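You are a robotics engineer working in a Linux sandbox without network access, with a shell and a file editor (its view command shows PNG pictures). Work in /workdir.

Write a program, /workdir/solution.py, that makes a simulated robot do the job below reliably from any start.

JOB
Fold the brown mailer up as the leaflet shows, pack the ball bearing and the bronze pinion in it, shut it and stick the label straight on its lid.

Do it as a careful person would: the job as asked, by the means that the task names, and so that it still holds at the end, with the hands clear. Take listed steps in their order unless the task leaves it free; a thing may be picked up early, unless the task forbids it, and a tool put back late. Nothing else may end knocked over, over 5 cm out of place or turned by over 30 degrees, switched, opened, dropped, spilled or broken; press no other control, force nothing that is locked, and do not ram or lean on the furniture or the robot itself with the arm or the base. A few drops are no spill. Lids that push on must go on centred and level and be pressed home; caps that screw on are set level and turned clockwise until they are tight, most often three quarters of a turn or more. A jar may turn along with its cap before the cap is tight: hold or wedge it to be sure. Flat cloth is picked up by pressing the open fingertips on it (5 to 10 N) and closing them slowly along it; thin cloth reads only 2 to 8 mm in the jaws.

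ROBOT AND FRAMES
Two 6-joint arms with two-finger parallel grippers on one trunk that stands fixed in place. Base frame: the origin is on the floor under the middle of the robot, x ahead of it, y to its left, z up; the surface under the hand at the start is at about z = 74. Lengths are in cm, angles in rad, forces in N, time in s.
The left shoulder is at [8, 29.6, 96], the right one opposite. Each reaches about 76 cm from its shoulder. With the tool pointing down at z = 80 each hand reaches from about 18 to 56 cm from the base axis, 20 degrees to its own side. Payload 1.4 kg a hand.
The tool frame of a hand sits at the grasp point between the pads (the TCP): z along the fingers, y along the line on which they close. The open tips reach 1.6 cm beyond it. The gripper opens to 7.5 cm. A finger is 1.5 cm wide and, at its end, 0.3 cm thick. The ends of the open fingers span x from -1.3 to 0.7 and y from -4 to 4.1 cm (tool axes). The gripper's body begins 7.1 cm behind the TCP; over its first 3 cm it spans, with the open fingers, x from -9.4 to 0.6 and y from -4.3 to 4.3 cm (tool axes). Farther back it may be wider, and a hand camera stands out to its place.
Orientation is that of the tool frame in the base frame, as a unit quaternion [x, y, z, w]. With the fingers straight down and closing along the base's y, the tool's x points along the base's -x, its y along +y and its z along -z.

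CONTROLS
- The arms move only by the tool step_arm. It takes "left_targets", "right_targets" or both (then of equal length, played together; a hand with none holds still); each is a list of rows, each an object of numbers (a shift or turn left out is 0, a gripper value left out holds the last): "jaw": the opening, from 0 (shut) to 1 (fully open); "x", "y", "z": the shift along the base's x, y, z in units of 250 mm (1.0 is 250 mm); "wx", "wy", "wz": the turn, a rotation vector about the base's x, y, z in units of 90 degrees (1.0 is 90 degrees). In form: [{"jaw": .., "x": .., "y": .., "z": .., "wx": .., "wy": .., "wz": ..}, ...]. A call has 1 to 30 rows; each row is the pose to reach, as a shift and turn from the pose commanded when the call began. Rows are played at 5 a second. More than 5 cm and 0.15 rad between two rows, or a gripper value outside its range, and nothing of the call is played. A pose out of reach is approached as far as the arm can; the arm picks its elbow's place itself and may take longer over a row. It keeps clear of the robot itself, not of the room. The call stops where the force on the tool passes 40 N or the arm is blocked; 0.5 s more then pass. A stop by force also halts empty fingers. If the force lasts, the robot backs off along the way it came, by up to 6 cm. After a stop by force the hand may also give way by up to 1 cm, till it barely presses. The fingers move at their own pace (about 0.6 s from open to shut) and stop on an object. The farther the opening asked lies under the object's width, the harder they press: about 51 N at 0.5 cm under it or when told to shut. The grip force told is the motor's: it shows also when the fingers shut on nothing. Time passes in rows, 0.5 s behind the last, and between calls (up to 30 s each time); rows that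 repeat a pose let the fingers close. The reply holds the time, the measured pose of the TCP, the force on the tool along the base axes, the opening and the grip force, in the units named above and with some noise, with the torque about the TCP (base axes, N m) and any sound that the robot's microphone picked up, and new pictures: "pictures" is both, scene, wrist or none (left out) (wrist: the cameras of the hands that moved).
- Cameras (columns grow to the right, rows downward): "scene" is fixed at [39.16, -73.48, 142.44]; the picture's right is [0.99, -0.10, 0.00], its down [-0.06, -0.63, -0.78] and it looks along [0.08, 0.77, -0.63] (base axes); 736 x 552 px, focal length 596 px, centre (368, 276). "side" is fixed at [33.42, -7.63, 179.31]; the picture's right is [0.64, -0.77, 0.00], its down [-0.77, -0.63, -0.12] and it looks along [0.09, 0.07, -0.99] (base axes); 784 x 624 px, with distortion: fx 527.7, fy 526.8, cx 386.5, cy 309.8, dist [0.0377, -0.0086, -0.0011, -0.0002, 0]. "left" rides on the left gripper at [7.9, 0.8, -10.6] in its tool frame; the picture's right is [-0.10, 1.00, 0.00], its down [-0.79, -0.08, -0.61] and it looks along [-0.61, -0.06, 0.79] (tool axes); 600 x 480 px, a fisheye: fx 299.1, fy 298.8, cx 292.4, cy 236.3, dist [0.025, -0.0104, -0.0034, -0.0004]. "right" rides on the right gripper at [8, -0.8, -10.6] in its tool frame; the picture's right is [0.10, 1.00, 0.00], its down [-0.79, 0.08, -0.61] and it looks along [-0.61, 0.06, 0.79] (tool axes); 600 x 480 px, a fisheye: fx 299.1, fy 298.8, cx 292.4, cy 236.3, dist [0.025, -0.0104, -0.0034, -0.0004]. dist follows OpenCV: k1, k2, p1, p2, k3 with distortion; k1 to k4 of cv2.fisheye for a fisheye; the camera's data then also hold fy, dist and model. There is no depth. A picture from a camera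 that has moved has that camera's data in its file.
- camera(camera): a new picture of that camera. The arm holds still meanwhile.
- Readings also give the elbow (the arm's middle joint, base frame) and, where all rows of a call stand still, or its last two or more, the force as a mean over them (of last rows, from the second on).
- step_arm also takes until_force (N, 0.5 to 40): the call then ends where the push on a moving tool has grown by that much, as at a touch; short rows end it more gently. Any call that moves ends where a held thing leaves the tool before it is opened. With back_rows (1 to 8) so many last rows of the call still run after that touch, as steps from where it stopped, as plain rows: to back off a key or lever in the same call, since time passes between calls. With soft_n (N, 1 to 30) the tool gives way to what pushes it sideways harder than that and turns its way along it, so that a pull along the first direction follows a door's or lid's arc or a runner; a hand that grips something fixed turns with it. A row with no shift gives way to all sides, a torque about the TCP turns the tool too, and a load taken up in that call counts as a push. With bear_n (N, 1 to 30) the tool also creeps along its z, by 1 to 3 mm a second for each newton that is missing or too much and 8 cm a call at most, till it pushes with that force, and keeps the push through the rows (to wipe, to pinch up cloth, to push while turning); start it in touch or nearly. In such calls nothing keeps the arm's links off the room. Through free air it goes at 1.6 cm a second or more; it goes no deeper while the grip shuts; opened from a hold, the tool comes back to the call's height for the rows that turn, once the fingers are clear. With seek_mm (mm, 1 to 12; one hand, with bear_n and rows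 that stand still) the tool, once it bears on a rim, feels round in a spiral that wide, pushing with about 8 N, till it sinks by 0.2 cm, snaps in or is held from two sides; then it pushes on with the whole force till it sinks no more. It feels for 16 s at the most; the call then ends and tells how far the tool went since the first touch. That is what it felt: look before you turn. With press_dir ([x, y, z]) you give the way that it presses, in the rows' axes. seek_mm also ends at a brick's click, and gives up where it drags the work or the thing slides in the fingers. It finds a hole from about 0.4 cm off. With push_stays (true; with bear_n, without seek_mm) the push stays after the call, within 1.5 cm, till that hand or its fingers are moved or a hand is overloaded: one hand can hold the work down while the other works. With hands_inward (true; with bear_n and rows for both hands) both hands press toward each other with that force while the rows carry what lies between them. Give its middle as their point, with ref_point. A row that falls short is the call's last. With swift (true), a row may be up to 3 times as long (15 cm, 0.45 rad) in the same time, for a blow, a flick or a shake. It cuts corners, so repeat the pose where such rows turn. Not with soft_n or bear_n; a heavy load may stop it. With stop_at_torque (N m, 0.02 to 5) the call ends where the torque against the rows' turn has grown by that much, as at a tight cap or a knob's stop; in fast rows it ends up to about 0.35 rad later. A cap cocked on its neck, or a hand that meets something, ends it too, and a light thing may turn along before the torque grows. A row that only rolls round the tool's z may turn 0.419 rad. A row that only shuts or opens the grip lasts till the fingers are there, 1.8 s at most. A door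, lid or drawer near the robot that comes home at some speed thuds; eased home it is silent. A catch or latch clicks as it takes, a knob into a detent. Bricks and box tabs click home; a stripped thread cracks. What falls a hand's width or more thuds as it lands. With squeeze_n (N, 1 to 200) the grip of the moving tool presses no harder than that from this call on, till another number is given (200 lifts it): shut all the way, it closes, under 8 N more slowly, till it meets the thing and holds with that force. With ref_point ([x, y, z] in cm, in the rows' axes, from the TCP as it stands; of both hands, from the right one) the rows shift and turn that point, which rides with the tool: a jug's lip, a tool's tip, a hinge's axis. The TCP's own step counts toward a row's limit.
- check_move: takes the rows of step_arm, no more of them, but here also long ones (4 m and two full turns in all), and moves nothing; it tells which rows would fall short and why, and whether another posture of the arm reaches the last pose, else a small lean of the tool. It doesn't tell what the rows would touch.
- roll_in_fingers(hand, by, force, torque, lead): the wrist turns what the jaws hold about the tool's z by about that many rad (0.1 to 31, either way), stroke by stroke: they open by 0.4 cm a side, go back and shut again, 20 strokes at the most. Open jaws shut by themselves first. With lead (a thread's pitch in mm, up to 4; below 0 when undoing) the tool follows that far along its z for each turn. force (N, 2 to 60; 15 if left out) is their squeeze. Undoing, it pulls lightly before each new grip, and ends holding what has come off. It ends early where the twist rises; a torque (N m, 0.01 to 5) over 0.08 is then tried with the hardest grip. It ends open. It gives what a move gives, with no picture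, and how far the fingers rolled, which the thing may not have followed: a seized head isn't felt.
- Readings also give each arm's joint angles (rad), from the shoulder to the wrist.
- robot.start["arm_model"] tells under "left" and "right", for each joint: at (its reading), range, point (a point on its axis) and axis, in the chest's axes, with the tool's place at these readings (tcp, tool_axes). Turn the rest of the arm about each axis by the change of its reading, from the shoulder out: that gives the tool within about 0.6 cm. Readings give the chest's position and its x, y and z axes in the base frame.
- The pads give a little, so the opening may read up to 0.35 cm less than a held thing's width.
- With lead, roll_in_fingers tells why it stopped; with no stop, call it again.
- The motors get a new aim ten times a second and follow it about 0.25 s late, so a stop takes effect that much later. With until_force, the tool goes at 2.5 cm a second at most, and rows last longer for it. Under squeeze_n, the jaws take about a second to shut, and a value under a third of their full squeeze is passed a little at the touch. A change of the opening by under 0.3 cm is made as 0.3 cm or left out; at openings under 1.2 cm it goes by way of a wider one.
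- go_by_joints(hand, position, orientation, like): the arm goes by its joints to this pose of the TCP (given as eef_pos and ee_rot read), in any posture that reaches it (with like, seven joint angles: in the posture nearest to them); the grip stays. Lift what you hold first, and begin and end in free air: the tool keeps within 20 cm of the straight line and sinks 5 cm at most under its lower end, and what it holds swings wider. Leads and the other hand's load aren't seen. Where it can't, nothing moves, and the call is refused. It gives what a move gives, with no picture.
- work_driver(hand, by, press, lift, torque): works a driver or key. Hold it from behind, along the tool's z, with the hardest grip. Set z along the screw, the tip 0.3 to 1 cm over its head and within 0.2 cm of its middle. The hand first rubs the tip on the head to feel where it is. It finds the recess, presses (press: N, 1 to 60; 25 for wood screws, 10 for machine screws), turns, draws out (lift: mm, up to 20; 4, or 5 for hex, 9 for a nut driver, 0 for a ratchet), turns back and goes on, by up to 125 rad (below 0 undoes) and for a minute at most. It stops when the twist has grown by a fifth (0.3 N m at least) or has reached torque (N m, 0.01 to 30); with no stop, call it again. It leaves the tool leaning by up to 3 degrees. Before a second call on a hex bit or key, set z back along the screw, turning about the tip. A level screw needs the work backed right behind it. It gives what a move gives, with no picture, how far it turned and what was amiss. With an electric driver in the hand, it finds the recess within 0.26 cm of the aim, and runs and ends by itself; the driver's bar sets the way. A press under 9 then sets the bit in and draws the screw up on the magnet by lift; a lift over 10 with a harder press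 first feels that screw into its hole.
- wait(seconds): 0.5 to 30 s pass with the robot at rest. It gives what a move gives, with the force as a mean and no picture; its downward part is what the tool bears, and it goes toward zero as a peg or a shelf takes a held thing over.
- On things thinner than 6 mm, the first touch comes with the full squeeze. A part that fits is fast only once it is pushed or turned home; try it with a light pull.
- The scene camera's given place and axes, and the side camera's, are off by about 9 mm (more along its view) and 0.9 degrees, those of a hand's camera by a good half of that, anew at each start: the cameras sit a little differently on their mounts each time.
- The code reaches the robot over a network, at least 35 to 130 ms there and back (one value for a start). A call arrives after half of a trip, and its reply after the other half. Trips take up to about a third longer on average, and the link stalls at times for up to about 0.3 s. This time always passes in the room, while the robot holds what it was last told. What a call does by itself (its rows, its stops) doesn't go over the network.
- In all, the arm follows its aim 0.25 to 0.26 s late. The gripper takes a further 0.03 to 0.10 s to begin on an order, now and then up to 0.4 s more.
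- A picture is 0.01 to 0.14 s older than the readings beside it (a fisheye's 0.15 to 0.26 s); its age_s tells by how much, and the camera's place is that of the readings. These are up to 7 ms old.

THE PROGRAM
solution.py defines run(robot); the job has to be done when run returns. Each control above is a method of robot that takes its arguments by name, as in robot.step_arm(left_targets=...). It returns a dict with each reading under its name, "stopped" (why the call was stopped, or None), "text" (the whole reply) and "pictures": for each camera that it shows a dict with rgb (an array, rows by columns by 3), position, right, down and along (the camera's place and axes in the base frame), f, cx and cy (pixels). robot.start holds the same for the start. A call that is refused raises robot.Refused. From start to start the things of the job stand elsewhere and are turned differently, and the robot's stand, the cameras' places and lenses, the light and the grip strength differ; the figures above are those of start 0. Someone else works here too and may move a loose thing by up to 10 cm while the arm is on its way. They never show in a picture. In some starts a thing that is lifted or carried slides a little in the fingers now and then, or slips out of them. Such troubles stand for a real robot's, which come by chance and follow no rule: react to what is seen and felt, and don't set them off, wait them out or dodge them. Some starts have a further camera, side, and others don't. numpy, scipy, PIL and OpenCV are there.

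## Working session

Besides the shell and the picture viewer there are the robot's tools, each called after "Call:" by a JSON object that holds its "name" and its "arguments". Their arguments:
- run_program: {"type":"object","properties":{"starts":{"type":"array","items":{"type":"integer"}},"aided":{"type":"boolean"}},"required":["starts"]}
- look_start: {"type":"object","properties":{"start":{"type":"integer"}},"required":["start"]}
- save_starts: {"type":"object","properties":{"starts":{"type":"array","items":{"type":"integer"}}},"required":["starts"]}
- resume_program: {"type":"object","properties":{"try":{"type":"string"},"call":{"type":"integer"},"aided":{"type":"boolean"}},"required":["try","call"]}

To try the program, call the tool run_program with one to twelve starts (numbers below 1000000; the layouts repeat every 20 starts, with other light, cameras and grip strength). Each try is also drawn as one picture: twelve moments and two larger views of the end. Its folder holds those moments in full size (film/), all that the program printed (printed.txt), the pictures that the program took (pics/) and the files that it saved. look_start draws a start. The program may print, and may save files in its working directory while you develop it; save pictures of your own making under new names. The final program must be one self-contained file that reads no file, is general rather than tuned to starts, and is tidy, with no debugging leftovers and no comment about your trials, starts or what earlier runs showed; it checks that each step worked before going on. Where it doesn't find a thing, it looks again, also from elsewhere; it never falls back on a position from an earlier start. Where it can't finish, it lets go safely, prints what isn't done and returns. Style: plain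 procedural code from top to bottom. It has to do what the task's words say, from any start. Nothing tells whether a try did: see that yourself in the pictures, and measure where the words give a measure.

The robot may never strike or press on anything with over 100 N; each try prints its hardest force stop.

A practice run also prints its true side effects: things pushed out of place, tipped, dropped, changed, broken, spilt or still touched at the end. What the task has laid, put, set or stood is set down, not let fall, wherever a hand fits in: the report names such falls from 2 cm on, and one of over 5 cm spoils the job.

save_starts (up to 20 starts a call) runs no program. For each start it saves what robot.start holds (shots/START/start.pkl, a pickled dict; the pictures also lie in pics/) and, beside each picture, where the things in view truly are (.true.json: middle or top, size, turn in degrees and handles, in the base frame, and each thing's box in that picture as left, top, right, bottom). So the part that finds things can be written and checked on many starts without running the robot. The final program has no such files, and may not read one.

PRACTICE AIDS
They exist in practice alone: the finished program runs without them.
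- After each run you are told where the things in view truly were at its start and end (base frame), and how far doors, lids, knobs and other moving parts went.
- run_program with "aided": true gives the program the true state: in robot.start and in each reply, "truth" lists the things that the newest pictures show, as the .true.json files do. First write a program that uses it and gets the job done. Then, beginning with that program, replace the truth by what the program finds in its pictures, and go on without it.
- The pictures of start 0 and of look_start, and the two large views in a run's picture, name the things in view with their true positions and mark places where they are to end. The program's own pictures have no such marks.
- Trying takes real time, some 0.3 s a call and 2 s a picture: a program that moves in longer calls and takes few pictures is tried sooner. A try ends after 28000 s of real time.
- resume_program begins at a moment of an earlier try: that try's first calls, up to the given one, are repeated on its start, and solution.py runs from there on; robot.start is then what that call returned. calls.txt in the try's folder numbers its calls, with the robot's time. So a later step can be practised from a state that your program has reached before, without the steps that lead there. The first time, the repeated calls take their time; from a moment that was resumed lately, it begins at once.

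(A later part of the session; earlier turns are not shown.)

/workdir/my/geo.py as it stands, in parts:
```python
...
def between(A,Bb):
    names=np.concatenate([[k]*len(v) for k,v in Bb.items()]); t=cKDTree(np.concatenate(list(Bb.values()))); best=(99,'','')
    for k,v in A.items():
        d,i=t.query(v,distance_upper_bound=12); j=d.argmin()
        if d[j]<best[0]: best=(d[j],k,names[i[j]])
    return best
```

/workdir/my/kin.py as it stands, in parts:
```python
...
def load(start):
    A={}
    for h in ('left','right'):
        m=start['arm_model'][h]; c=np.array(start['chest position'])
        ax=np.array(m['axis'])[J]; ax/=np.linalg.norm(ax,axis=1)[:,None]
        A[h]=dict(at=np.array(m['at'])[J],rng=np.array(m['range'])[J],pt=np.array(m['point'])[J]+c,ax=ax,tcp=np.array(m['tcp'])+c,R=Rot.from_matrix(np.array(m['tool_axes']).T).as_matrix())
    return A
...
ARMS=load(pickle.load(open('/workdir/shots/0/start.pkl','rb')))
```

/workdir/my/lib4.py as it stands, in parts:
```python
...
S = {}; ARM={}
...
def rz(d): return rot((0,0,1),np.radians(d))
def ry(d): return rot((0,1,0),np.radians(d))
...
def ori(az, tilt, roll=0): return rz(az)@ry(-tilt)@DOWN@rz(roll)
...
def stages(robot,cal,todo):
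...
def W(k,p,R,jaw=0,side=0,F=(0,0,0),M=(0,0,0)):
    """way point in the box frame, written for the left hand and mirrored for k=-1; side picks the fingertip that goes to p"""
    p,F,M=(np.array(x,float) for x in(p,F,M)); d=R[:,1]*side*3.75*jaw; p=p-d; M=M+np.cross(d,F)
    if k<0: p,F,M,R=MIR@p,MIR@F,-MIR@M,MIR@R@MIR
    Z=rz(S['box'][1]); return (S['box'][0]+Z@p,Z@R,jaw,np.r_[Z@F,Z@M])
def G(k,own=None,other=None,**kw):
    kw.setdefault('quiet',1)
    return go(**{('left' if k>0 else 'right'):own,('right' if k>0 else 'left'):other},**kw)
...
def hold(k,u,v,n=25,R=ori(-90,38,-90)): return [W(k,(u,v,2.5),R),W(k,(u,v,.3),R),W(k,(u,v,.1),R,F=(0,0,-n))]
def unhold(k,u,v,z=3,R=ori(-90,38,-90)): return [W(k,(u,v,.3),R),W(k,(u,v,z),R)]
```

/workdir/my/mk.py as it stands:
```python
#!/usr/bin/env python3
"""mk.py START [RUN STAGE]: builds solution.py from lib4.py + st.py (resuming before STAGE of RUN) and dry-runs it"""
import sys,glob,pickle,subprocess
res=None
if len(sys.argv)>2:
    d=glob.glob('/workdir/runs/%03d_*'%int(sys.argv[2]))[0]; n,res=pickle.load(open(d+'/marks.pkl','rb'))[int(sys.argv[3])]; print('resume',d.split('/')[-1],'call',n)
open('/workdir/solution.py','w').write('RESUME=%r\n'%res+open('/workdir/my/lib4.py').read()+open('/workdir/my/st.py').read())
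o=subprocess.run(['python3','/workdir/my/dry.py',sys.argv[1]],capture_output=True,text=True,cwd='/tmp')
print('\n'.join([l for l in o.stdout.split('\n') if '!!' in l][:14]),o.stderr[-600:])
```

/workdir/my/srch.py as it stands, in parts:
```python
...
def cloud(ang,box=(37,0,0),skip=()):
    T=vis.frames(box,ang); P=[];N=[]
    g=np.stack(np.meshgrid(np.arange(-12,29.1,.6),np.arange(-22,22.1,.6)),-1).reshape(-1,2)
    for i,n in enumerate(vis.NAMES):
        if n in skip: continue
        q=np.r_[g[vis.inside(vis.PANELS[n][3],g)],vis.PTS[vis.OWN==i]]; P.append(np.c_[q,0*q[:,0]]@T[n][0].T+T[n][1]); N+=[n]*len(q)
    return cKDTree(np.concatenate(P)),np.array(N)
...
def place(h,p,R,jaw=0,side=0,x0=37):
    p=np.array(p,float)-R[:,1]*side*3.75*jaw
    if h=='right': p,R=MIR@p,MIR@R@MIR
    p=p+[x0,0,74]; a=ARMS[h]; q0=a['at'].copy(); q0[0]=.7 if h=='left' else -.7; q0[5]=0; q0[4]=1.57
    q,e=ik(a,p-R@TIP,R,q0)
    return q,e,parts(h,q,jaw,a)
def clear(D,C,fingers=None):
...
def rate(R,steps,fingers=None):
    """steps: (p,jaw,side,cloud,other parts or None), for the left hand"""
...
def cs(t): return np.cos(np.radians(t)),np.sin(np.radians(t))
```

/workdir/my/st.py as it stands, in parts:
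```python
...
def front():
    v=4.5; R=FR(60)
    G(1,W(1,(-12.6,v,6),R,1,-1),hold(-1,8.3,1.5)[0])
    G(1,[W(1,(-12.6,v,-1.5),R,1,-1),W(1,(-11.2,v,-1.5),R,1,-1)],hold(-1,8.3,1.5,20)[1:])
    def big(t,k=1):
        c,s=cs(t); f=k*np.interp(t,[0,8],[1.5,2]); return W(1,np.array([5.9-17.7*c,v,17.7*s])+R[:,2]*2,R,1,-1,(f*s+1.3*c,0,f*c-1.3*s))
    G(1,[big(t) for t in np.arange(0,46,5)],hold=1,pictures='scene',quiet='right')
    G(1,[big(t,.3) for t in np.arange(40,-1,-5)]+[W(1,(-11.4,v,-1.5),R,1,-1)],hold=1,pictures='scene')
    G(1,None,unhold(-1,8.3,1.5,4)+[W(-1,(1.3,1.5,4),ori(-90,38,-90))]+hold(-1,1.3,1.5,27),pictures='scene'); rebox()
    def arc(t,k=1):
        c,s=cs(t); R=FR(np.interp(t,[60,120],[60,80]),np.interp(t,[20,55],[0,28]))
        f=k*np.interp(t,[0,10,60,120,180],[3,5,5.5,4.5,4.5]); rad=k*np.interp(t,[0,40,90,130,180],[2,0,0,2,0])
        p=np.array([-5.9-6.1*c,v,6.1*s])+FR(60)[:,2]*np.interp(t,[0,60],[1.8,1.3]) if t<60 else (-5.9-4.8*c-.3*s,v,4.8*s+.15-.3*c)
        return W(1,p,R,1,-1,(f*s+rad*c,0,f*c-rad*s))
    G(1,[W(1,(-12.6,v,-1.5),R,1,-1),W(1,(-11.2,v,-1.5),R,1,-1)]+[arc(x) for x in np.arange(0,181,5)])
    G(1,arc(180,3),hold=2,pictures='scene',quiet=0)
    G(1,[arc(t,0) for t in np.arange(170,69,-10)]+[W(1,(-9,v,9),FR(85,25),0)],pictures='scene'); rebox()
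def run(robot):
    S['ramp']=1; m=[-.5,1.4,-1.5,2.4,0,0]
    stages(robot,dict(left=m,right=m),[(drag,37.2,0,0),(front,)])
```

```bash
cd /workdir/my
cat >> srch.py <<'E'
def show(steps,fingers=None,h='left'):
    """steps: (tag,p,R,jaw,side,cloud,other)"""
    for tag,p,R,jaw,side,C,O in steps:
        q,e,D=place(h,p,R,jaw,side); c=clear(D,C,fingers); x=between(D,O) if O is not None else (9,'','')
        print(tag,np.round(p,1),'IK!'*int(e>.1),np.degrees(q).round().astype(int),round(c[0],1),c[1],'|',round(x[0],1),*x[1:])
def best(p,jaw,side,C,O,az,tilt,roll,n=5,fingers=2):
    res=sorted(((rate(ori(a,t,r),[(p,jaw,side,C,O)],fingers),a,t,r) for a in az for t in tilt for r in roll),reverse=True)
    print(*[f'{o} {w[0]:.1f} {w[1]};' for w,*o in res[:n]])
E
cat > t10.py <<'E'
from srch import *
print(np.degrees(ARMS['left']['rng']).round().tolist())
A=dict(F=86,lfe=-36,rfe=-36)
O=place('right',(2,18.5,.3),ori(-25,25,0))[2]
print(clear(O,cloud({**A,'B':100}),3),clear(O,cloud({**A,'B':130}),3))
def pt(t,r,v,o=.6): c,s=cs(t); return (5.9+r*c+o*s,v,r*s-o*c)
st=[]
for t,r,v,o in [(13,18.3,5.5,(-70,40,0)),(45,18.3,5.5,(-70,40,0)),(75,18.3,5.5,(-70,40,0)),(100,18.3,5,(-80,40,0)),(112,17,4,(-90,35,0)),(122,14,3,(-90,30,0)),(135,9,2,(-90,25,0)),(148,5,1,(-90,20,0)),(160,5,1,(-90,20,0))]:
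    st.append((t,pt(t,r,v),ori(*o),0,0,cloud({**A,'B':t}),O))
show(st,2)
for s in st[3:]: print(s[0],end=' '); best(s[1],0,0,s[5],O,range(-150,-44,15),(10,25,40),(-90,-45,0,45),4)
E
python3 t10.py
```

```text
[[-148.0, 173.0], [-88.0, 118.0], [2.0, 175.0], [-88.0, 88.0], [2.0, 178.0], [-118.0, 118.0]]
(np.float64(0.14902306288633912), 'plate-rw') (np.float64(1.805841765256505), 'plate-rw')
13 [23.9  5.5  3.5]  [ 18  68  47  38  59 -45] 0.5 fp-tuck | 99  
45 [19.3  5.5 12.5]  [ 19  49  63  40  60 -43] 0.3 fp-tuck | 99  
75 [11.2  5.5 17.5]  [ 23  28  86  36  62 -39] 0.1 fm-tuck | 99  
100 [ 3.3  5.  18.1]  [ 27  16 102  36  59 -45] 0.1 fm-tuck | 99  
112 [ 0.1  4.  16. ]  [ 32  17 102  40  61 -53] 0.1 fm-tuck | 99  
122 [-1.   3.  12.2]  [ 36  21 105  35  66 -50] 0.5 plate-tuck | 99  
135 [-0.   2.   6.8]  [ 38  30 103  31  71 -49] 1.2 fm-LID | 10.0 fp plate
148 [2.  1.  3.2]  [ 39  41  94  32  75 -49] 1.6 fm-B | 7.3 fp plate
160 [1.4 1.  2.3]  [ 40  41  96  30  75 -48] 1.9 fm-B | 7.2 fp plate
100 [-120, 40, -45] 0.9 fm-tuck; [-105, 40, -90] 0.7 fm-tuck; [-120, 25, -90] 0.7 fm-tuck; [-105, 25, -90] 0.6 fm-tuck;
112 [-135, 25, -45] 1.2 fm-tuck; [-120, 40, -90] 1.2 fm-tuck; [-120, 40, -45] 1.1 fm-tuck; [-120, 25, -90] 1.0 fm-tuck;
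122 [-135, 40, -45] 1.6 fm-LID; [-135, 40, -90] 1.6 joint; [-135, 25, -45] 1.5 fm-LID; [-135, 25, -90] 1.5 fm-LID;
135 [-150, 25, -90] 2.0 fm-LID; [-135, 40, -90] 1.9 fp-LID; [-135, 25, -90] 1.8 fm-LID; [-135, 40, -45] 1.8 fm-LID;
148 [-135, 25, -90] 2.1 fm-B; [-135, 25, -45] 2.0 fm-B; [-135, 40, -45] 2.0 fm-B; [-135, 10, -90] 2.0 fm-LID;
160 [-120, 10, -90] 2.1 fm-B; [-105, 10, -90] 2.1 fp-LID; [-135, 25, -45] 2.1 fm-B; [-120, 25, -45] 2.1 fm-LID;
```

```bash
cd /workdir/my; cat > t10.py <<'E'
from srch import *
A=dict(F=86,lfe=-36,rfe=-36)
Cs=[cloud({**A,'B':t}) for t in (85,100,115,130)]
for o in [(-25,25,0),(-25,25,-25),(-40,25,-40),(-40,28,-20),(-30,30,-30)]:
    q,e,O=place('right',(1,19,.3),ori(*o)); P=np.concatenate(list(O.values()))-[37,0,74]; low=P[(P[:,2]<8.5)&(P[:,1]<-21)]
    print(o,np.degrees(q).round(),min(clear(O,C,3) for C in Cs),low[:,0].max().round(1))
O=place('right',(1,19,.3),ori(-30,30,-30))[2]
def pt(t,r,v,o=.6): c,s=cs(t); return (5.9+r*c+o*s,v,r*s-o*c)
st=[]
for t,r,v,o in [(13,18.3,5.5,(-70,45,-10)),(30,18.3,5.5,(-70,45,-15)),(45,18.3,5.5,(-80,45,-25)),(75,18.3,5.5,(-100,42,-60)),(100,18.3,4,(-120,38,-75)),(112,16.5,3,(-125,35,-80)),(122,14,2,(-125,32,-80)),(135,9,1,(-125,28,-80)),(148,5,1,(-125,22,-80)),(160,5,1,(-120,15,-80))]:
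    st.append((t,pt(t,r,v),ori(*o),0,0,cloud({**A,'B':t}),O))
show(st,2)
E
python3 t10.py
```

```text
(-25, 25, 0) [ 18.  24. 135.  -4.  87.  -6.] (np.float64(0.21146463305676208), 'plate-rw') 3.1
(-25, 25, -25) [ 15.  24. 135.  -4.  86.  16.] (np.float64(2.656739737870558), 'fm-ri') 5.8
(-40, 25, -40) [ 11.  26. 133.  -1.  78.  13.] (np.float64(2.5839824912203633), 'fm-ri') 7.3
(-40, 28, -20) [ 13.  24. 136.  -5.  78.  -4.] (np.float64(1.768668942521103), 'plate-rw') 5.8
(-30, 30, -30) [ 12.  23. 140. -12.  81.  15.] (np.float64(2.425251576347879), 'fm-ri') 5.4
13 [23.9  5.5  3.5]  [ 16  67  52  31  55 -34] 0.3 fp-tuck | 99  
30 [22.   5.5  8.6]  [ 16  58  57  34  55 -29] 0.3 fp-tuck | 99  
45 [19.3  5.5 12.5]  [ 16  57  49  50  50 -31] 0.1 fp-tuck | 99  
75 [11.2  5.5 17.5]  [ 17  58  37  79  48 -20] 0.1 fm-tuck | 99  
100 [ 3.3  4.  18.1]  [ 24  52  46  86  52 -23] 0.8 fm-tuck | 99  
112 [ 0.3  3.  15.5]  [ 28  47  60  77  55 -19] 1.2 fm-tuck | 99  
122 [-1.   2.  12.2]  [ 31  45  70  67  58 -15] 1.5 fm-LID | 99  
135 [-0.   1.   6.8]  [ 33  51  70  59  62 -13] 1.8 fm-LID | 99  
148 [2.  1.  3.2]  [ 34  58  65  58  68 -12] 2.0 fm-LID | 11.7 plate plate
160 [1.4 1.  2.3]  [36 55 71 52 75 -4] 2.2 fp-B | 11.1 plate plate
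```

```bash
cd /workdir/my; python3 - <<'E'
s=open('st.py').read()
i=s.index('def run(robot)')
s=s[:i]+'''def mix(t,T,V): return np.array([np.interp(t,T,x) for x in np.array(V,float).T])
def back():
    H=ori(-25,25,-25)
    def at(t,k=1):
        c,s=cs(t); n=np.array([-s,0,c]); R=ori(*mix(t,[13,45,75,100,112,148,160],[(-85,58,-85),(-90,56,-80),(-105,48,-75),(-120,38,-75),(-125,35,-80),(-125,22,-80),(-120,15,-80)]))
        r,v,d,o=mix(t,[75,95,112,122,135,148],[(19.3,7.7,2.2,.8),(18.5,5,0,.5),(16.5,3,0,.4),(14,2,0,.4),(9,1,0,.4),(5,1,0,.4)])
        return W(1,np.array([5.9+r*c,v,r*s+.15])+R[:,2]*d-n*o,R,0,0,n*k*np.interp(t,[10,30,130,160],[10,22,28,45])/r)
    def off(w,d): return (w[0]+rz(S['box'][1])@d,w[1],w[2])
    G(1,[W(1,(-2,14,14),ori(-40,30,20)),off(at(13),(0,4,5))],unhold(-1,1.3,1.5,10)+[W(-1,(1,19,9),H)])
    G(1,[off(at(13),(0,4,-1.2)),off(at(13),(0,0,-1.2)),at(13,0)],hold(-1,1,19,25,H),pictures='scene')
    G(1,[at(t) for t in range(15,76,5)],pictures='scene',quiet='right')
    G(1,[at(t) for t in range(80,121,5)],pictures='scene',quiet='right')
    G(1,[at(t) for t in range(123,163,3)],pictures='scene',quiet='right')
    G(1,at(164,2),hold=2,pictures='scene',quiet='right')
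    G(1,[at(t,0) for t in range(155,99,-5)]+[off(at(90),(2,5,2))],pictures='scene')
def run(robot):
    S['ramp']=1
    stages(robot,CAL2,[(drag,37.2,0,0),(front,),(back,)])
'''
open('st.py','w').write(s)
E
python3 mk.py 2 25 2
```

```text
resume 025_start2 call 15
!! IK left [25.05  9.84  7.55] 3.1 [ 4. 80. 28. 54. 34. 15.]
!! IK left [25.05  9.84  7.55] 3.1 [ 4. 80. 28. 54. 34. 15.]
!! IK left [25.05  9.84  1.35] 3.3 [ 4. 96. 10. 57. 34. 15.]
!! IK left [25.05  5.84  1.35] 3.2 [ 8. 96. 10. 51. 35. 21.]
!! IK left [25.05  5.84  2.55] 2.7 [ 8. 83. 33. 40. 35. 22.]
!! IK left [24.9   5.84  3.2 ] 3.1 [ 8. 94. 10. 54. 35. 20.]
!! IK left [24.44  5.85  4.82] 2.6 [ 8. 81. 33. 44. 35. 19.]
!! IK left [23.83  5.85  6.39] 2.8 [ 8. 90. 10. 60. 35. 16.]
!! IK left [23.09  5.86  7.91] 2.1 [ 8. 77. 33. 50. 35. 15.]
!! IK left [22.22  5.86  9.35] 2.2 [ 9. 86. 10. 66. 35. 12.]
!! IK left [21.22  5.87 10.72] 1.4 [ 9. 73. 33. 56. 35. 11.]
!! IK left [20.11  5.88 12.  ] 1.1 [ 9. 83.  9. 72. 35.  8.]
!! IK left [18.84  5.91 13.15] 1.1 [10. 70. 33. 64. 36.  5.]
!! IK left [17.47  5.94 14.19] 1.3 [10. 79. 11. 81. 37. -1.] 
```

```bash
cd /workdir/my; sed -i 's/(-85,58,-85),(-90,56,-80),(-105,48,-75)/(-66,56,-75),(-78,55,-75),(-100,48,-75)/' st.py; python3 mk.py 2 25 2
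```

```text
resume 025_start2 call 15
!! IK left [ 8.34 10.33 20.44] 12.3 [ 12.  56.  32.  85.  49. -26.] 
```

```bash
cd /workdir/my; sed -i 's/range(155,99,-5)\]+\[off(at(90),(2,5,2))\]/range(155,74,-5)]+[W(1,(11,12,20),ori(-80,35,-70))]/' st.py; python3 mk.py 2 25 2
```

```text
resume 025_start2 call 15
 
```

Call:
{"name": "resume_program", "arguments": {"try": "025_start2", "call": 15, "aided": true}}

```text
start 2: the program ran to its end; ended at 66 s after 7 calls; force stops 0; side effects: rp box right inner is still touched; picture: runs/027_start2/film.png
truly, at the start (base frame, cm): brown mailer middle [43.0, -0.7, 74.1], turned -83.0 degrees; ball bearing middle [45.4, 35.4, 76.0], turned -93.0 degrees; brown mailer inside top [43.4, -0.7, 74.3], turned -83.0 degrees; bronze pinion middle [55.4, 35.0, 76.0], turned -93.0 degrees; label middle [47.3, -33.3, 81.5], turned -70.0 degrees; brown mailer right front ear middle [35.6, -13.3, 74.1], turned to -0.0 degrees (shut 90.0, open 0.0); brown mailer front wall middle [34.1, -1.8, 74.1], turned to 0.0 degrees (shut 90.0, open 0.0); brown mailer right outer wall middle [44.4, -13.0, 74.1], turned to -0.0 degrees (shut 90.0, open 0.0); brown mailer right wall top middle [44.8, -16.4, 74.1], turned to 0.0 degrees (shut 90.0, open 0.0); brown mailer right inner wall middle [45.2, -19.7, 74.1], turned to 0.0 degrees (shut 90.0, open 0.0); brown mailer left front ear middle [32.9, 9.8, 74.1], turned to -0.0 degrees (shut 90.0, open 0.0); brown mailer right back ear middle [53.1, -11.2, 74.1], turned to 0.0 degrees (shut 90.0, open 0.0); brown mailer back wall middle [51.9, 0.3, 74.1], turned to -0.0 degrees (shut 90.0, open 0.0); brown mailer left outer wall middle [41.5, 11.6, 74.1], turned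 to -0.0 degrees (shut 90.0, open 0.0); label feeder middle [51.5, -31.7, 77.7], turned -70.0 degrees; brown mailer left wall top middle [41.1, 15.0, 74.1], turned to 0.0 degrees (shut 90.0, open 0.0)
truly, at the end (base frame, cm): brown mailer middle [37.1, 0.1, 74.2], turned -89.0 degrees; ball bearing middle [45.4, 35.4, 76.0], turned -93.0 degrees; brown mailer inside top [37.5, 0.1, 74.3], turned -89.0 degrees; bronze pinion middle [55.4, 35.0, 76.0], turned -93.0 degrees; label middle [47.3, -33.3, 81.5], turned -70.0 degrees; brown mailer right inner wall middle [37.4, -19.0, 74.1], turned to 0.2 degrees (shut 90.0, open 0.0); brown mailer right wall top middle [37.4, -15.7, 74.1], turned to -0.2 degrees (shut 90.0, open 0.0); brown mailer right outer wall middle [37.3, -12.3, 74.1], turned to -0.0 degrees (shut 90.0, open 0.0); brown mailer right front ear middle [29.6, -11.2, 76.9], turned to -35.5 degrees (shut 90.0, open 0.0); brown mailer right back ear middle [46.1, -11.4, 74.7], turned to 0.0 degrees (shut 90.0, open 0.0); label feeder middle [51.5, -31.7, 77.7], turned -70.0 degrees; brown mailer right lid wing middle [55.0, -10.1, 76.0], turned to 0.1 degrees (shut 90.0, open 0.0); brown mailer front wall middle [30.9, 0.0, 77.2], turned to 85.1 degrees (shut 90.0, open 0.0); brown mailer left lid wing middle [54.6, 10.8, 76.0], turned to 0.0 degrees (shut 90.0, open 0.0); brown mailer left back ear middle [45.7, 11.8, 74.7], turned to 0.0 degrees (shut 90.0, open 0.0); brown mailer back wall middle [46.0, 0.2, 74.7], turned to 10.1 degrees (shut 90.0, open 0.0)
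truly, parts that move: brown mailer right front ear turns from 90 (shut) to 0 (open) degrees: -0 at the start, -68.4 to -0 on the way, -35.5 at the end; brown mailer front wall turns from 90 (shut) to 0 (open) degrees: 0 at the start, 0 to 159.2 on the way, 85.1 at the end; brown mailer right outer wall turns from 90 (shut) to 0 (open) degrees: -0 at the start, -0 to 2 on the way, -0 at the end; brown mailer right wall top turns from 90 (shut) to 0 (open) degrees: 0 at the start, -0.2 to 0 on the way, -0.2 at the end; brown mailer right inner wall turns from 90 (shut) to 0 (open) degrees: 0 at the start, 0 to 0.2 on the way, 0.2 at the end; brown mailer left front ear turns from 90 (shut) to 0 (open) degrees: -0 at the start, -68.4 to -0 on the way, -35.5 at the end; brown mailer right back ear turns from 90 (shut) to 0 (open) degrees: 0 at the start, 0 to 0 on the way, 0 at the end; brown mailer back wall turns from 90 (shut) to 0 (open) degrees: -0 at the start, -0 to 42.8 on the way, 10.1 at the end
== 2 back @ 15
   TRUE [37.1, 0.1, 74.2] 1 t0 LID=-3 rfe=-36 B=9 
18 l [11.4  6.1 17.1] got [10.8  6.  17.1] F [0.0, 0.1, -1.0]
   TRUE [37.1, 0.1, 74.2] 1 t0 rfe=-36 LID=-2 B=10 
19 l [-1.   2.2 12.9] got [-2.1  2.4 12.5] F [3.7, -1.7, 0.8]
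   TRUE [37.1, 0.1, 74.2] 1 t0 rfe=-36 F=85 lfe=-36 B=10 
20 l [1.3 1.  2.1] got [-1.5  2.6 -0.1] F [5.0, -2.7, 0.3]
   TRUE [37.1, 0.1, 74.2] 1 t0 F=85 B=10 lfe=-36 rfe=-36 
21 l [1.2 1.  1.9] got [-1.6  2.6 -0.2] F [3.7, -0.4, 9.2]
   TRUE [37.1, 0.1, 74.1] 1 t0 F=85 B=10 lfe=-36 rfe=-36 
   TRUE [37.1, 0.1, 74.2] 1 t0 rfe=-36 F=85 B=10
```

```bash
cd /workdir/my; python3 mont.py last scene 0:2 2 1.6 330,150,640,400
```

```text
/workdir/runs/027_start2 7
(400, 992, 3)
```

View /workdir/my/a.png

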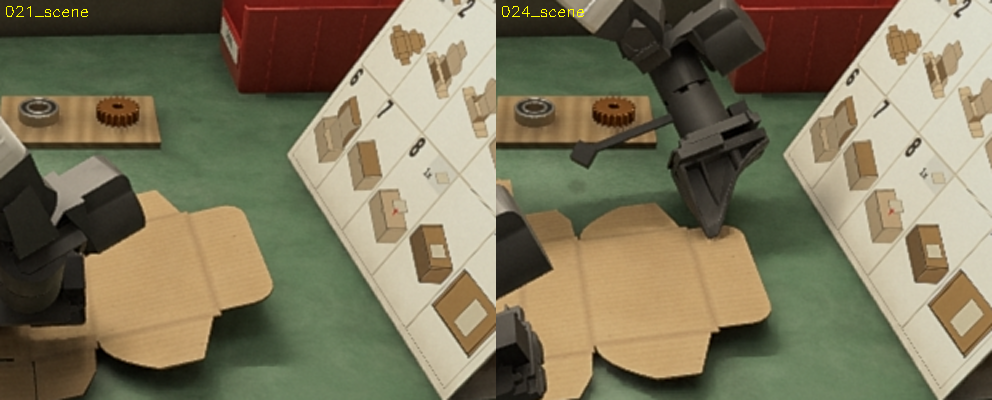

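```bash
cd /workdir/my; python3 - <<'E'
s=open('st.py').read()
s=s.replace('8.3,1.5,20','9.5,1.5,25').replace('8.3,1.5','9.5,1.5').replace('np.arange(0,46,5)','np.arange(0,56,5)').replace('np.arange(40,-1,-5)','np.arange(50,-1,-5)')
s=s.replace("""G(1,[off(at(13),(0,4,-1.2)),off(at(13),(0,0,-1.2)),at(13,0)],hold(-1,1,19,25,H),pictures='scene')
    G(1,[at(t) for t in range(15,76,5)]""","""G(1,off(at(13),(0,4,-1.4)),hold(-1,1,19,25,H)); G(1,off(at(13),(0,0,-1.4)),pictures='scene',quiet=0)
    G(1,[at(t) for t in range(15,76,5)]""")
s=s.replace("G(1,arc(180,3),hold=2,pictures='scene',quiet=0)","G(1,arc(180,3.5),hold=3,pictures='scene')").replace("hold=1,pictures='scene',quiet='right')\n    G(1,[big(t,.3)","hold=1,pictures='scene')\n    G(1,[big(t,.3)").replace("R,1,-1)],hold=1,pictures='scene')","R,1,-1)],hold=1)")
open('st.py','w').write(s)
E
python3 mk.py 2 25 1
```

```text
resume 025_start2 call 6
!! call 8 right table -4.9 7 plate 
```

Call:
{"name": "resume_program", "arguments": {"try": "025_start2", "call": 6, "aided": true}}

```text
start 2: the program ran to its end; ended at 69 s after 17 calls; force stops 0; side effects: rp box right inner is still touched; picture: runs/028_start2/film.png
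truly, at the start (base frame, cm): brown mailer middle [43.0, -0.7, 74.1], turned -83.0 degrees; ball bearing middle [45.4, 35.4, 76.0], turned -93.0 degrees; brown mailer inside top [43.4, -0.7, 74.3], turned -83.0 degrees; bronze pinion middle [55.4, 35.0, 76.0], turned -93.0 degrees; label middle [47.3, -33.3, 81.5], turned -70.0 degrees; brown mailer right front ear middle [35.6, -13.3, 74.1], turned to -0.0 degrees (shut 90.0, open 0.0); brown mailer front wall middle [34.1, -1.8, 74.1], turned to 0.0 degrees (shut 90.0, open 0.0); brown mailer right outer wall middle [44.4, -13.0, 74.1], turned to -0.0 degrees (shut 90.0, open 0.0); brown mailer right wall top middle [44.8, -16.4, 74.1], turned to 0.0 degrees (shut 90.0, open 0.0); brown mailer right inner wall middle [45.2, -19.7, 74.1], turned to 0.0 degrees (shut 90.0, open 0.0); brown mailer left front ear middle [32.9, 9.8, 74.1], turned to -0.0 degrees (shut 90.0, open 0.0); brown mailer right back ear middle [53.1, -11.2, 74.1], turned to 0.0 degrees (shut 90.0, open 0.0); brown mailer back wall middle [51.9, 0.3, 74.1], turned to -0.0 degrees (shut 90.0, open 0.0); brown mailer left outer wall middle [41.5, 11.6, 74.1], turned to -0.0 degrees (shut 90.0, open 0.0); label feeder middle [51.5, -31.7, 77.7], turned -70.0 degrees; brown mailer left wall top middle [41.1, 15.0, 74.1], turned to 0.0 degrees (shut 90.0, open 0.0)
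truly, at the end (base frame, cm): brown mailer middle [37.0, 0.1, 74.2], turned -89.0 degrees; ball bearing middle [45.4, 35.4, 76.0], turned -93.0 degrees; brown mailer inside top [37.4, 0.1, 74.3], turned -89.0 degrees; bronze pinion middle [55.4, 35.0, 76.0], turned -93.0 degrees; label middle [47.3, -33.3, 81.5], turned -70.0 degrees; brown mailer right inner wall middle [37.5, -19.1, 74.1], turned to 0.3 degrees (shut 90.0, open 0.0); brown mailer right wall top middle [37.4, -15.7, 74.1], turned to -0.2 degrees (shut 90.0, open 0.0); brown mailer right outer wall middle [37.3, -12.3, 74.2], turned to -0.1 degrees (shut 90.0, open 0.0); brown mailer right back ear middle [44.0, -11.4, 77.0], turned to -6.9 degrees (shut 90.0, open 0.0); brown mailer left lid wing middle [43.7, 10.7, 86.0], turned to 0.0 degrees (shut 90.0, open 0.0); brown mailer right front ear middle [29.5, -11.2, 76.9], turned to -37.5 degrees (shut 90.0, open 0.0); brown mailer tuck flap middle [44.2, 0.2, 94.3], turned to 0.0 degrees (shut 90.0, open 0.0); brown mailer right lid wing middle [44.3, -10.2, 86.0], turned to 0.0 degrees (shut 90.0, open 0.0); brown mailer lid middle [44.0, 0.2, 85.9], turned to 8.2 degrees (shut 90.0, open 0.0); label feeder middle [51.5, -31.7, 77.7], turned -70.0 degrees; brown mailer left back ear middle [43.4, 11.8, 77.0], turned to -6.9 degrees (shut 90.0, open 0.0)
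truly, parts that move: brown mailer right front ear turns from 90 (shut) to 0 (open) degrees: -0 at the start, -76.6 to -0 on the way, -37.5 at the end; brown mailer front wall turns from 90 (shut) to 0 (open) degrees: 0 at the start, 0 to 160.9 on the way, 84.3 at the end; brown mailer right outer wall turns from 90 (shut) to 0 (open) degrees: -0 at the start, -0.5 to 1.7 on the way, -0.1 at the end; brown mailer right wall top turns from 90 (shut) to 0 (open) degrees: 0 at the start, -0.2 to 1.3 on the way, -0.2 at the end; brown mailer right inner wall turns from 90 (shut) to 0 (open) degrees: 0 at the start, 0 to 1.4 on the way, 0.3 at the end; brown mailer left front ear turns from 90 (shut) to 0 (open) degrees: -0 at the start, -76.6 to -0 on the way, -37.5 at the end; brown mailer right back ear turns from 90 (shut) to 0 (open) degrees: 0 at the start, -19.5 to 0 on the way, -6.9 at the end; brown mailer back wall turns from 90 (shut) to 0 (open) degrees: -0 at the start, -0 to 145.7 on the way, 145.7 at the end
== 1 front @ 6
   TRUE [39.6, 0.1, 79.0] 2 t55 B=55 F=5 ro=1 lo=1 
   TRUE [37.0, 0.0, 74.1] 2 t0 F=5 B=16 ro=1 lo=1 LID=-1 
   TRUE [37.0, 0.0, 74.1] 2 t0 F=161 lfe=-77 B=16 rfe=-77 
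   TRUE [37.0, 0.0, 74.1] 2 t0 B=16 F=87 lfe=-38 rfe=-38 LID=-1 
== 2 back @ 15
18 l [25.6  6.   1.1] got [25.4  6.   1.1] F [-6.3, 1.7, 2.2]
   TRUE [37.0, 0.1, 74.2] 1 t0 LID=-1 rfe=-38 B=17 
19 l [11.4  6.1 17.1] got [11.4  6.1 17. ] F [7.7, -0.7, 0.6]
   TRUE [37.0, 0.0, 75.0] 1 t3 ri=1 rt=1 LID=9 rfe=-38 B=68 
20 l [-1.   2.2 12.9] got [-1.8  2.3 12.9] F [5.8, -1.6, 1.3]
   TRUE [37.0, 0.1, 74.2] 1 t0 LID=8 rbe=-1 rfe=-38 F=87 B=118 
21 l [1.3 1.  2.1] got [-2.1  1.4  4.5] F [2.1, -0.2, 15.7]
   TRUE [37.0, 0.1, 74.1] 1 t0 LID=19 F=86 B=142 rbe=-12 rfe=-38 
22 l [1.2 1.  1.9] got [-2.4  1.5  4.2] F [4.2, 0.2, 22.9]
   TRUE [37.0, 0.1, 74.1] 1 t0 LID=13 F=84 B=146 rbe=-20 rfe=-38 
   TRUE [37.0, 0.1, 74.2] 1 t0 rbe=-7 rfe=-38 LID=8 lbe=-7
```

```bash
cd /workdir/my; python3 - <<'E'
s=open('st.py').read()
s=s.replace("[13,45,75,100,112,148,160]","[13,45,75,100,112,148,160]")
s=s.replace("def at(t,k=1):\n        c,s=cs(t); n=","def at(t,k=1,r1=None,slide=0):\n        c,s=cs(t); n=")
s=s.replace("r,v,d,o=mix(t,[75,95,112,122,135,148],[(19.3,7.7,2.2,.8),(18.5,5,0,.5),(16.5,3,0,.4),(14,2,0,.4),(9,1,0,.4),(5,1,0,.4)])","r,v,d,o=mix(t,[75,95,120],[(19.3,7.7,2.2,.8),(18.5,5,0,.5),(15,2,0,.4)])\n        if r1: r,v,d,o=r1,np.interp(r1,[5,15],[-2,2]),0,.4")
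s=s.replace("R,0,0,n*k*np.interp(t,[10,30,130,160],[10,22,28,45])/r)","R,0,0,(n-slide*np.array([c,0,s]))*k*np.interp(t,[10,30,130,160],[10,22,28,45])/r)")
s=s.replace("""    G(1,[at(t) for t in range(123,163,3)],pictures='scene',quiet='right')
    G(1,at(164,2),hold=2,pictures='scene',quiet='right')
    G(1,[at(t,0) for t in range(155,99,-5)]""","xx")
s=s.replace("""    G(1,[at(t) for t in range(123,163,3)],pictures='scene',quiet='right')
    G(1,at(164,2),hold=2,pictures='scene',quiet='right')
    G(1,[at(t,0) for t in range(155,74,-5)]+""","""    G(1,[at(122,1,r,.6) for r in np.arange(14.5,4.4,-1)],hold=1,pictures='scene',quiet='right')
    G(1,[at(t,1,4.5) for t in range(125,163,3)],pictures='scene',quiet='right')
    G(1,at(164,2,4.5),hold=2,pictures='scene',quiet='right')
    G(1,[at(t,.3,4.5) for t in range(155,119,-5)]+[at(t,0,r) for t,r in((115,8),(110,12),(100,16),(90,18))]+[at(t,0) for t in(80,75)]+""")
open('st.py','w').write(s)
E
python3 mk.py 2 28 2
```

```text
resume 028_start2 call 15
 
```

Call:
{"name": "resume_program", "arguments": {"try": "028_start2", "call": 15, "aided": true}}

```text
start 2: the program ran to its end; ended at 72 s after 9 calls; force stops 0; side effects: rp box right inner is still touched; picture: runs/029_start2/film.png
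truly, at the start (base frame, cm): brown mailer middle [43.0, -0.7, 74.1], turned -83.0 degrees; ball bearing middle [45.4, 35.4, 76.0], turned -93.0 degrees; brown mailer inside top [43.4, -0.7, 74.3], turned -83.0 degrees; bronze pinion middle [55.4, 35.0, 76.0], turned -93.0 degrees; label middle [47.3, -33.3, 81.5], turned -70.0 degrees; brown mailer right front ear middle [35.6, -13.3, 74.1], turned to -0.0 degrees (shut 90.0, open 0.0); brown mailer front wall middle [34.1, -1.8, 74.1], turned to 0.0 degrees (shut 90.0, open 0.0); brown mailer right outer wall middle [44.4, -13.0, 74.1], turned to -0.0 degrees (shut 90.0, open 0.0); brown mailer right wall top middle [44.8, -16.4, 74.1], turned to 0.0 degrees (shut 90.0, open 0.0); brown mailer right inner wall middle [45.2, -19.7, 74.1], turned to 0.0 degrees (shut 90.0, open 0.0); brown mailer left front ear middle [32.9, 9.8, 74.1], turned to -0.0 degrees (shut 90.0, open 0.0); brown mailer right back ear middle [53.1, -11.2, 74.1], turned to 0.0 degrees (shut 90.0, open 0.0); brown mailer back wall middle [51.9, 0.3, 74.1], turned to -0.0 degrees (shut 90.0, open 0.0); brown mailer left outer wall middle [41.5, 11.6, 74.1], turned to -0.0 degrees (shut 90.0, open 0.0); label feeder middle [51.5, -31.7, 77.7], turned -70.0 degrees; brown mailer left wall top middle [41.1, 15.0, 74.1], turned to 0.0 degrees (shut 90.0, open 0.0)
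truly, at the end (base frame, cm): brown mailer middle [37.0, 0.1, 74.2], turned -88.0 degrees; ball bearing middle [45.4, 35.4, 76.0], turned -93.0 degrees; brown mailer inside top [37.4, 0.1, 74.3], turned -88.0 degrees; bronze pinion middle [55.4, 35.0, 76.0], turned -93.0 degrees; label middle [47.3, -33.3, 81.5], turned -70.0 degrees; brown mailer right inner wall middle [37.5, -19.0, 74.1], turned to 0.3 degrees (shut 90.0, open 0.0); brown mailer right wall top middle [37.4, -15.7, 74.1], turned to 0.0 degrees (shut 90.0, open 0.0); brown mailer right outer wall middle [37.3, -12.3, 74.2], turned to -0.4 degrees (shut 90.0, open 0.0); brown mailer right back ear middle [44.0, -11.3, 77.0], turned to -11.5 degrees (shut 90.0, open 0.0); brown mailer left lid wing middle [43.9, 10.7, 86.0], turned to 0.0 degrees (shut 90.0, open 0.0); brown mailer right front ear middle [29.6, -11.2, 77.0], turned to -37.5 degrees (shut 90.0, open 0.0); brown mailer tuck flap middle [45.0, 0.3, 94.3], turned to 0.0 degrees (shut 90.0, open 0.0); brown mailer right lid wing middle [44.4, -10.2, 86.1], turned to 0.1 degrees (shut 90.0, open 0.0); brown mailer lid middle [44.2, 0.3, 85.9], turned to 0.8 degrees (shut 90.0, open 0.0); label feeder middle [51.5, -31.7, 77.7], turned -70.0 degrees; brown mailer left back ear middle [43.4, 11.8, 77.0], turned to -11.5 degrees (shut 90.0, open 0.0)
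truly, parts that move: brown mailer right front ear turns from 90 (shut) to 0 (open) degrees: -0 at the start, -76.6 to -0 on the way, -37.5 at the end; brown mailer front wall turns from 90 (shut) to 0 (open) degrees: 0 at the start, 0 to 160.9 on the way, 86.9 at the end; brown mailer right outer wall turns from 90 (shut) to 0 (open) degrees: -0 at the start, -0.5 to 1.7 on the way, -0.4 at the end; brown mailer right wall top turns from 90 (shut) to 0 (open) degrees: 0 at the start, -0.3 to 0.8 on the way, 0 at the end; brown mailer right inner wall turns from 90 (shut) to 0 (open) degrees: 0 at the start, 0 to 0.7 on the way, 0.3 at the end; brown mailer left front ear turns from 90 (shut) to 0 (open) degrees: -0 at the start, -76.6 to -0 on the way, -37.5 at the end; brown mailer right back ear turns from 90 (shut) to 0 (open) degrees: 0 at the start, -26.7 to 0 on the way, -11.5 at the end; brown mailer back wall turns from 90 (shut) to 0 (open) degrees: -0 at the start, -0 to 148.7 on the way, 148.7 at the end
== 2 back @ 15
18 l [25.6  6.   1.1] got [25.4  6.   1.1] F [-4.8, 0.8, 1.0]
   TRUE [37.0, 0.1, 74.2] 1 t0 LID=-1 rfe=-38 B=17 
19 l [11.4  6.1 17.1] got [11.1  6.1 16.9] F [-3.1, 0.1, -1.3]
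   TRUE [37.0, 0.0, 74.8] 1 t3 ri=1 rt=1 ro=2 LID=9 rfe=-38 B=69 
20 l [-1.3  2.  13.3] got [-1.9  2.2 13.3] F [5.8, -1.7, 1.4]
   TRUE [37.0, 0.1, 74.1] 1 t0 LID=9 rfe=-38 F=87 B=117 
21 l [ 3.9 -2.   4.2] got [ 1.6 -1.   3.9] F [-3.2, 3.5, 4.9]
   TRUE [37.0, 0.1, 74.1] 1 t0 B=136 LID=2 rbe=-2 F=87 rfe=-38 lbe=-2 
22 l [ 1.8 -2.   2. ] got [ 1.2 -1.2  3.1] F [3.1, 2.3, 12.5]
   TRUE [37.0, 0.1, 74.1] 1 t0 B=144 LID=2 F=87 rbe=-16 rfe=-38 lbe=-16 
23 l [ 1.7 -2.   1.8] got [ 0.7 -1.1  2.4] F [5.9, 0.5, 20.7]
   TRUE [37.0, 0.1, 74.1] 1 t0 B=149 LID=2 F=87 rbe=-27 rfe=-38 lbe=-27 
   TRUE [37.0, 0.1, 74.2] 2 t0 rbe=-12 rfe=-38 LID=1 lbe=-12
```

```bash
cd /workdir/my; python3 mont.py last scene 6,7,8 3 1.3 200,130,520,430
```

```text
/workdir/runs/029_start2 8Traceback (most recent call last):
  File "/workdir/my/mont.py", line 14, in <module>
    fs=eval('fs[%s]'%a[2]) if ':' in a[2] else [fs[int(k)] for k in a[2].split(',')]
                                                ~~^^^^^^^^
IndexError: list index out of range
```

View /workdir/my/a.png

```text
The path /workdir/my/a.png does not exist. Please provide a valid path.
```

```bash
cd /workdir/my; python3 mont.py last scene 3,6,7 3 1.3 200,130,520,430
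```

```text
/workdir/runs/029_start2 8
(390, 1248, 3)
```

View /workdir/my/a.png

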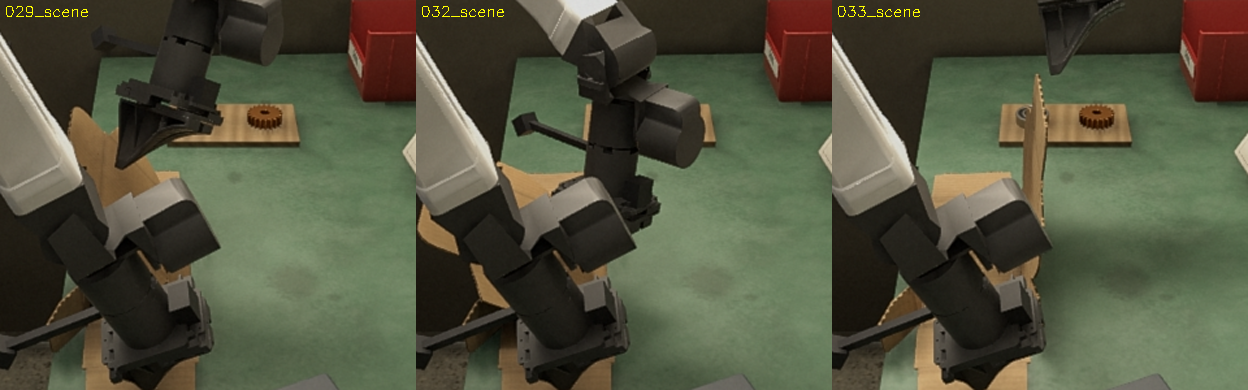

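```bash
cd /workdir/my; cat >> srch.py <<'E'
def feeder(D,v0=19,u0=2):
    return min((np.linalg.norm(np.maximum(np.c_[37+u0-v[:,0],v0-v[:,1],v[:,2]-81.7],0),axis=1).min(),k+'-feeder') for k,v in D.items())
def score(p,R,jaw,side,C,O,fingers,fd):
    q,e,D=place('left',p,R,jaw,side)
    if e>.1: return (-1,'reach')
    w=min(clear(D,C,fingers),(np.degrees(np.abs(q-ARMS['left']['rng'].T).min())/5,'joint'))
    if fd: w=min(w,feeder(D))
    if O is not None and w[0]>.4: x=between(D,O); w=min(w,(x[0]-.7,x[1]+'-other '+x[2]))
    return w
def plan(steps,grid,fingers=2,fd=True,smooth=1/60,cap=1.6,make=lambda o:ori(*o)):
    """steps: (tag,p,jaw,side,cloud,other); best chain of orientations"""
    import multiprocessing as mp
    global job
    Rs=[make(o) for o in grid]
    def job(i): return [score(s[1],R,*s[2:],fingers,fd) for s in [steps[i]] for R in Rs]
    job.__qualname__='job'
    with mp.Pool(2) as P: sc=P.map(job,range(len(steps)),1)
    Q=Rot.from_matrix(Rs).as_quat(); d=np.degrees(2*np.arccos(np.clip(np.abs(Q@Q.T),0,1)))
    cost=[np.array([(cap-min(w[0],cap))**2+5*(w[0]<.5) for w in s]) for s in sc]; c=cost[0]; back=[]
    for k in cost[1:]: T=c[:,None]+(d*smooth)**2; back.append(T.argmin(0)); c=T.min(0)+k
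    j=[c.argmin()]
    for b in back[::-1]: j.append(b[j[-1]])
    for s,w,i in zip(steps,sc,j[::-1]): print(s[0],np.round(s[1],1),grid[i],round(w[i][0],1),w[i][1])
import itertools
def grid(*a): return list(itertools.product(*a))
def FR(t,phi=0): return ori(0,90-t,90)@ry(-phi)
E
cat > t11.py <<'E'
from srch import *
A=dict(F=86,B=85,lfe=90,rfe=-36,rbe=-25)
q,e,O=place('right',(-6.1,3,3),FR(87,33)); print(np.degrees(q).round(),clear(O,cloud({**A,'lbe':0})),clear(O,cloud({**A,'lbe':0},skip=('F',)),0))
st=[]
for a in (-30,0,30,60,90,125,163):
    c,s=cs(a); st.append((a,(6.05-4.4*s+.7*c,9+4.4*c+.7*s,1.6),0,0,cloud({**A,'lbe':a}),O))
plan(st,grid(range(-130,11,20),(20,30,40,50),range(-90,91,30)))
E
time python3 t11.py
```

```text
[ 41.  22. 130.   2.  68. -45.] (np.float64(3.3155851850571167), 'plate-F') (np.float64(2.568271545947743), 'fm-base')
-30 [ 8.9 12.5  1.6] (-30, 50, 90) 0.2 fp-lbe
0 [ 6.8 13.4  1.6] (-30, 50, 90) 0.2 plate-lfe
30 [ 4.5 13.2  1.6] (-50, 50, 90) 0.2 fp-lbe
60 [ 2.6 11.8  1.6] (-50, 50, 90) 0.7 fp-lbe
90 [1.6 9.7 1.6] (-50, 50, -30) 0.9 fm-lbe
125 [2.  7.  1.6] (-50, 50, -60) 0.5 fm-lfe
163 [4.1 5.  1.6] (-10, 50, 0) 0.6 fm-lbe
real	0m10.217s
user	0m17.906s
sys	0m0.141s
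```

```bash
cd /workdir/my; cat > t11.py <<'E'
from srch import *
A=dict(F=86,B=85,lfe=-36,rfe=-36,rbe=-25)
q,e,O=place('right',(-6.1,3,3),FR(87,33))
st=[]
for a in (-30,0,30,60,90,125,163):
    c,s=cs(a); st.append((a,(6.05-4.4*s+.7*c,9+4.4*c+.7*s,1.6),0,0,cloud({**A,'lbe':a},skip=('lbe',) if a<100 else ()),O))
plan(st,grid(range(-130,11,20),(20,30,40,50,60),range(-90,91,30)),fingers=2.5)
E
time python3 t11.py
```

```text
-30 [ 8.9 12.5  1.6] (-30, 50, 90) 1.0 plate-lfe
0 [ 6.8 13.4  1.6] (-10, 40, 90) 1.6 plate-F
30 [ 4.5 13.2  1.6] (-10, 30, 90) 1.5 plate-F
60 [ 2.6 11.8  1.6] (-50, 30, 60) 1.8 cam-feeder
90 [1.6 9.7 1.6] (-50, 30, 60) 1.6 fm-F
125 [2.  7.  1.6] (-70, 30, 60) 1.0 fp-lbe
163 [4.1 5.  1.6] (-70, 30, 60) 0.6 plate-LID
real	0m13.193s
user	0m23.193s
sys	0m0.127s
```

```bash
cd /workdir/my; cat > t11.py <<'E'
from srch import *
A=dict(F=86,B=85,lfe=-36,rfe=-36,rbe=-25)
q,e,O=place('right',(-6.1,3,3),FR(87,33))
st=[]
for a in (-30,0,30,55,80,105,135,163):
    c,s=cs(a); st.append((a,(6.05-4.4*s+.7*c,9+4.4*c+.7*s,1.6),0,0,cloud({**A,'lbe':a+(12 if a<150 else 8)}),O))
plan(st,grid(range(-130,11,15),(20,30,40,50,60),range(-90,91,30)),fingers=1.5,cap=1.3)
E
time python3 t11.py
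```

```text
-30 [ 8.9 12.5  1.6] (-130, 20, -90) 0.9 fm-lbe
0 [ 6.8 13.4  1.6] (-85, 20, -60) 0.1 plate-lw
30 [ 4.5 13.2  1.6] (-40, 20, -30) 0.2 fm-lbe
55 [ 2.8 12.1  1.6] (-25, 50, -30) 1.0 fm-lbe
80 [ 1.8 10.5  1.6] (-25, 50, -30) 1.6 fm-lbe
105 [1.6 8.5 1.6] (-25, 50, -30) 1.5 cam-lfe
135 [2.4 6.4 1.6] (-25, 50, -30) 1.4 cam-lfe
163 [4.1 5.  1.6] (-10, 50, -30) 0.9 cam-F
real	0m15.347s
user	0m28.361s
sys	0m0.116s
```

```bash
cd /workdir/my; cat > t12.py <<'E'
import json,glob,numpy as np
from kin import rz
for n in range(20):
    T={t['name']:t for f in glob.glob(f'../shots/{n}/pics/*.true.json') for t in json.load(open(f))['things']}
    if n==0: print(list(T)); print(T.get('label'),T.get('label feeder'),T.get('parts board'))
    L=T['label']; R=rz(L['yaw'])[:2,:2]; c=np.array(L['centre'][:2]); f=c+R@[0,4.5]
    K=np.array([f+R@[a,b] for a in(-6,6) for b in(-5.9,5.9)]+[c+R@[a,-3.8] for a in(-2.9,2.9)])
    b=np.array(T['ball bearing']['centre'][:2]); p=np.array(T['bronze pinion']['centre'][:2]); m=(b+p)/2; d=(p-b)/np.linalg.norm(p-b); e=np.array([-d[1],d[0]])
    Bd=np.array([m+d*a+e*k for a in(-10,10) for k in(-6,6)])
    print(n,K[K[:,1].argmax()].round(),K[K[:,0].argmin()].round(),Bd[:2].round()[Bd[:2,1].argmin()],L['yaw'],T['brown mailer']['centre'][:2],T['brown mailer']['yaw']+90)
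E
python3 t12.py
```

```text
['brown mailer', 'ball bearing', 'brown mailer inside', 'bronze pinion', 'label', 'brown mailer right wall top', 'brown mailer right outer wall', 'brown mailer right inner wall', 'brown mailer right front ear', 'brown mailer right back ear', 'brown mailer left front ear', 'brown mailer front wall', 'brown mailer back wall', 'brown mailer right lid wing', 'brown mailer left outer wall', 'brown mailer left wall top']
{'name': 'label', 'centre': [47.6, -33.5, 81.5], 'size': [5.7, 7.6, 0.0], 'yaw': -54.0, 'tilt': 0, 'foot_top_z': [81.5, 81.6], 'box': [8, 254, 27, 282]} None None
0 [ 52. -23.] [ 43. -33.] [40. 27.] -54.0 [42.1, 3.9] -29.0
1 [ 43. -27.] [ 40. -30.] [40. 27.] -90.0 [42.1, 0.8] 4.0
2 [ 55. -24.] [ 43. -32.] [40. 30.] -70.0 [43.0, -0.7] 7.0
3 [ 49. -23.] [ 45. -31.] [41. 30.] -105.0 [43.8, 1.8] -18.0
4 [ 46. -26.] [ 44. -35.] [39. 29.] -91.0 [43.9, 2.4] -12.0
5 [ 50. -22.] [ 44. -30.] [40. 29.] -112.0 [42.1, 0.1] 19.0
6 [ 56. -18.] [ 44. -26.] [41. 28.] -68.0 [45.4, 4.3] -23.0
7 [ 52. -21.] [ 45. -27.] [40. 30.] -120.0 [44.5, 2.5] 5.0
8 [ 47. -23.] [ 43. -31.] [39. 29.] -99.0 [45.0, 4.8] -17.0
9 [ 58. -26.] [ 45. -32.] [42. 28.] -78.0 [44.9, 4.4] -19.0
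10 [ 53. -20.] [ 43. -30.] [40. 31.] -60.0 [45.2, 6.2] -15.0
11 [ 56. -22.] [ 42. -28.] [41. 27.] -78.0 [45.1, 0.6] 15.0
12 [ 47. -23.] [ 41. -30.] [41. 27.] -110.0 [44.1, 4.8] -25.0
13 [ 53. -26.] [ 39. -31.] [40. 28.] -83.0 [42.6, 0.7] 14.0
14 [ 58. -24.] [ 46. -32.] [40. 29.] -68.0 [43.2, 3.0] 14.0
15 [ 59. -26.] [ 45. -29.] [40. 28.] -89.0 [43.9, -0.9] 17.0
16 [ 54. -19.] [ 43. -30.] [40. 28.] -58.0 [42.6, 3.3] -4.0
17 [ 58. -25.] [ 44. -29.] [41. 29.] -84.0 [43.4, 2.4] -12.0
18 [ 53. -25.] [ 41. -33.] [41. 29.] -72.0 [43.3, 1.1] -10.0
19 [ 56. -25.] [ 44. -32.] [40. 29.] -74.0 [42.7, 4.2] -8.0
```

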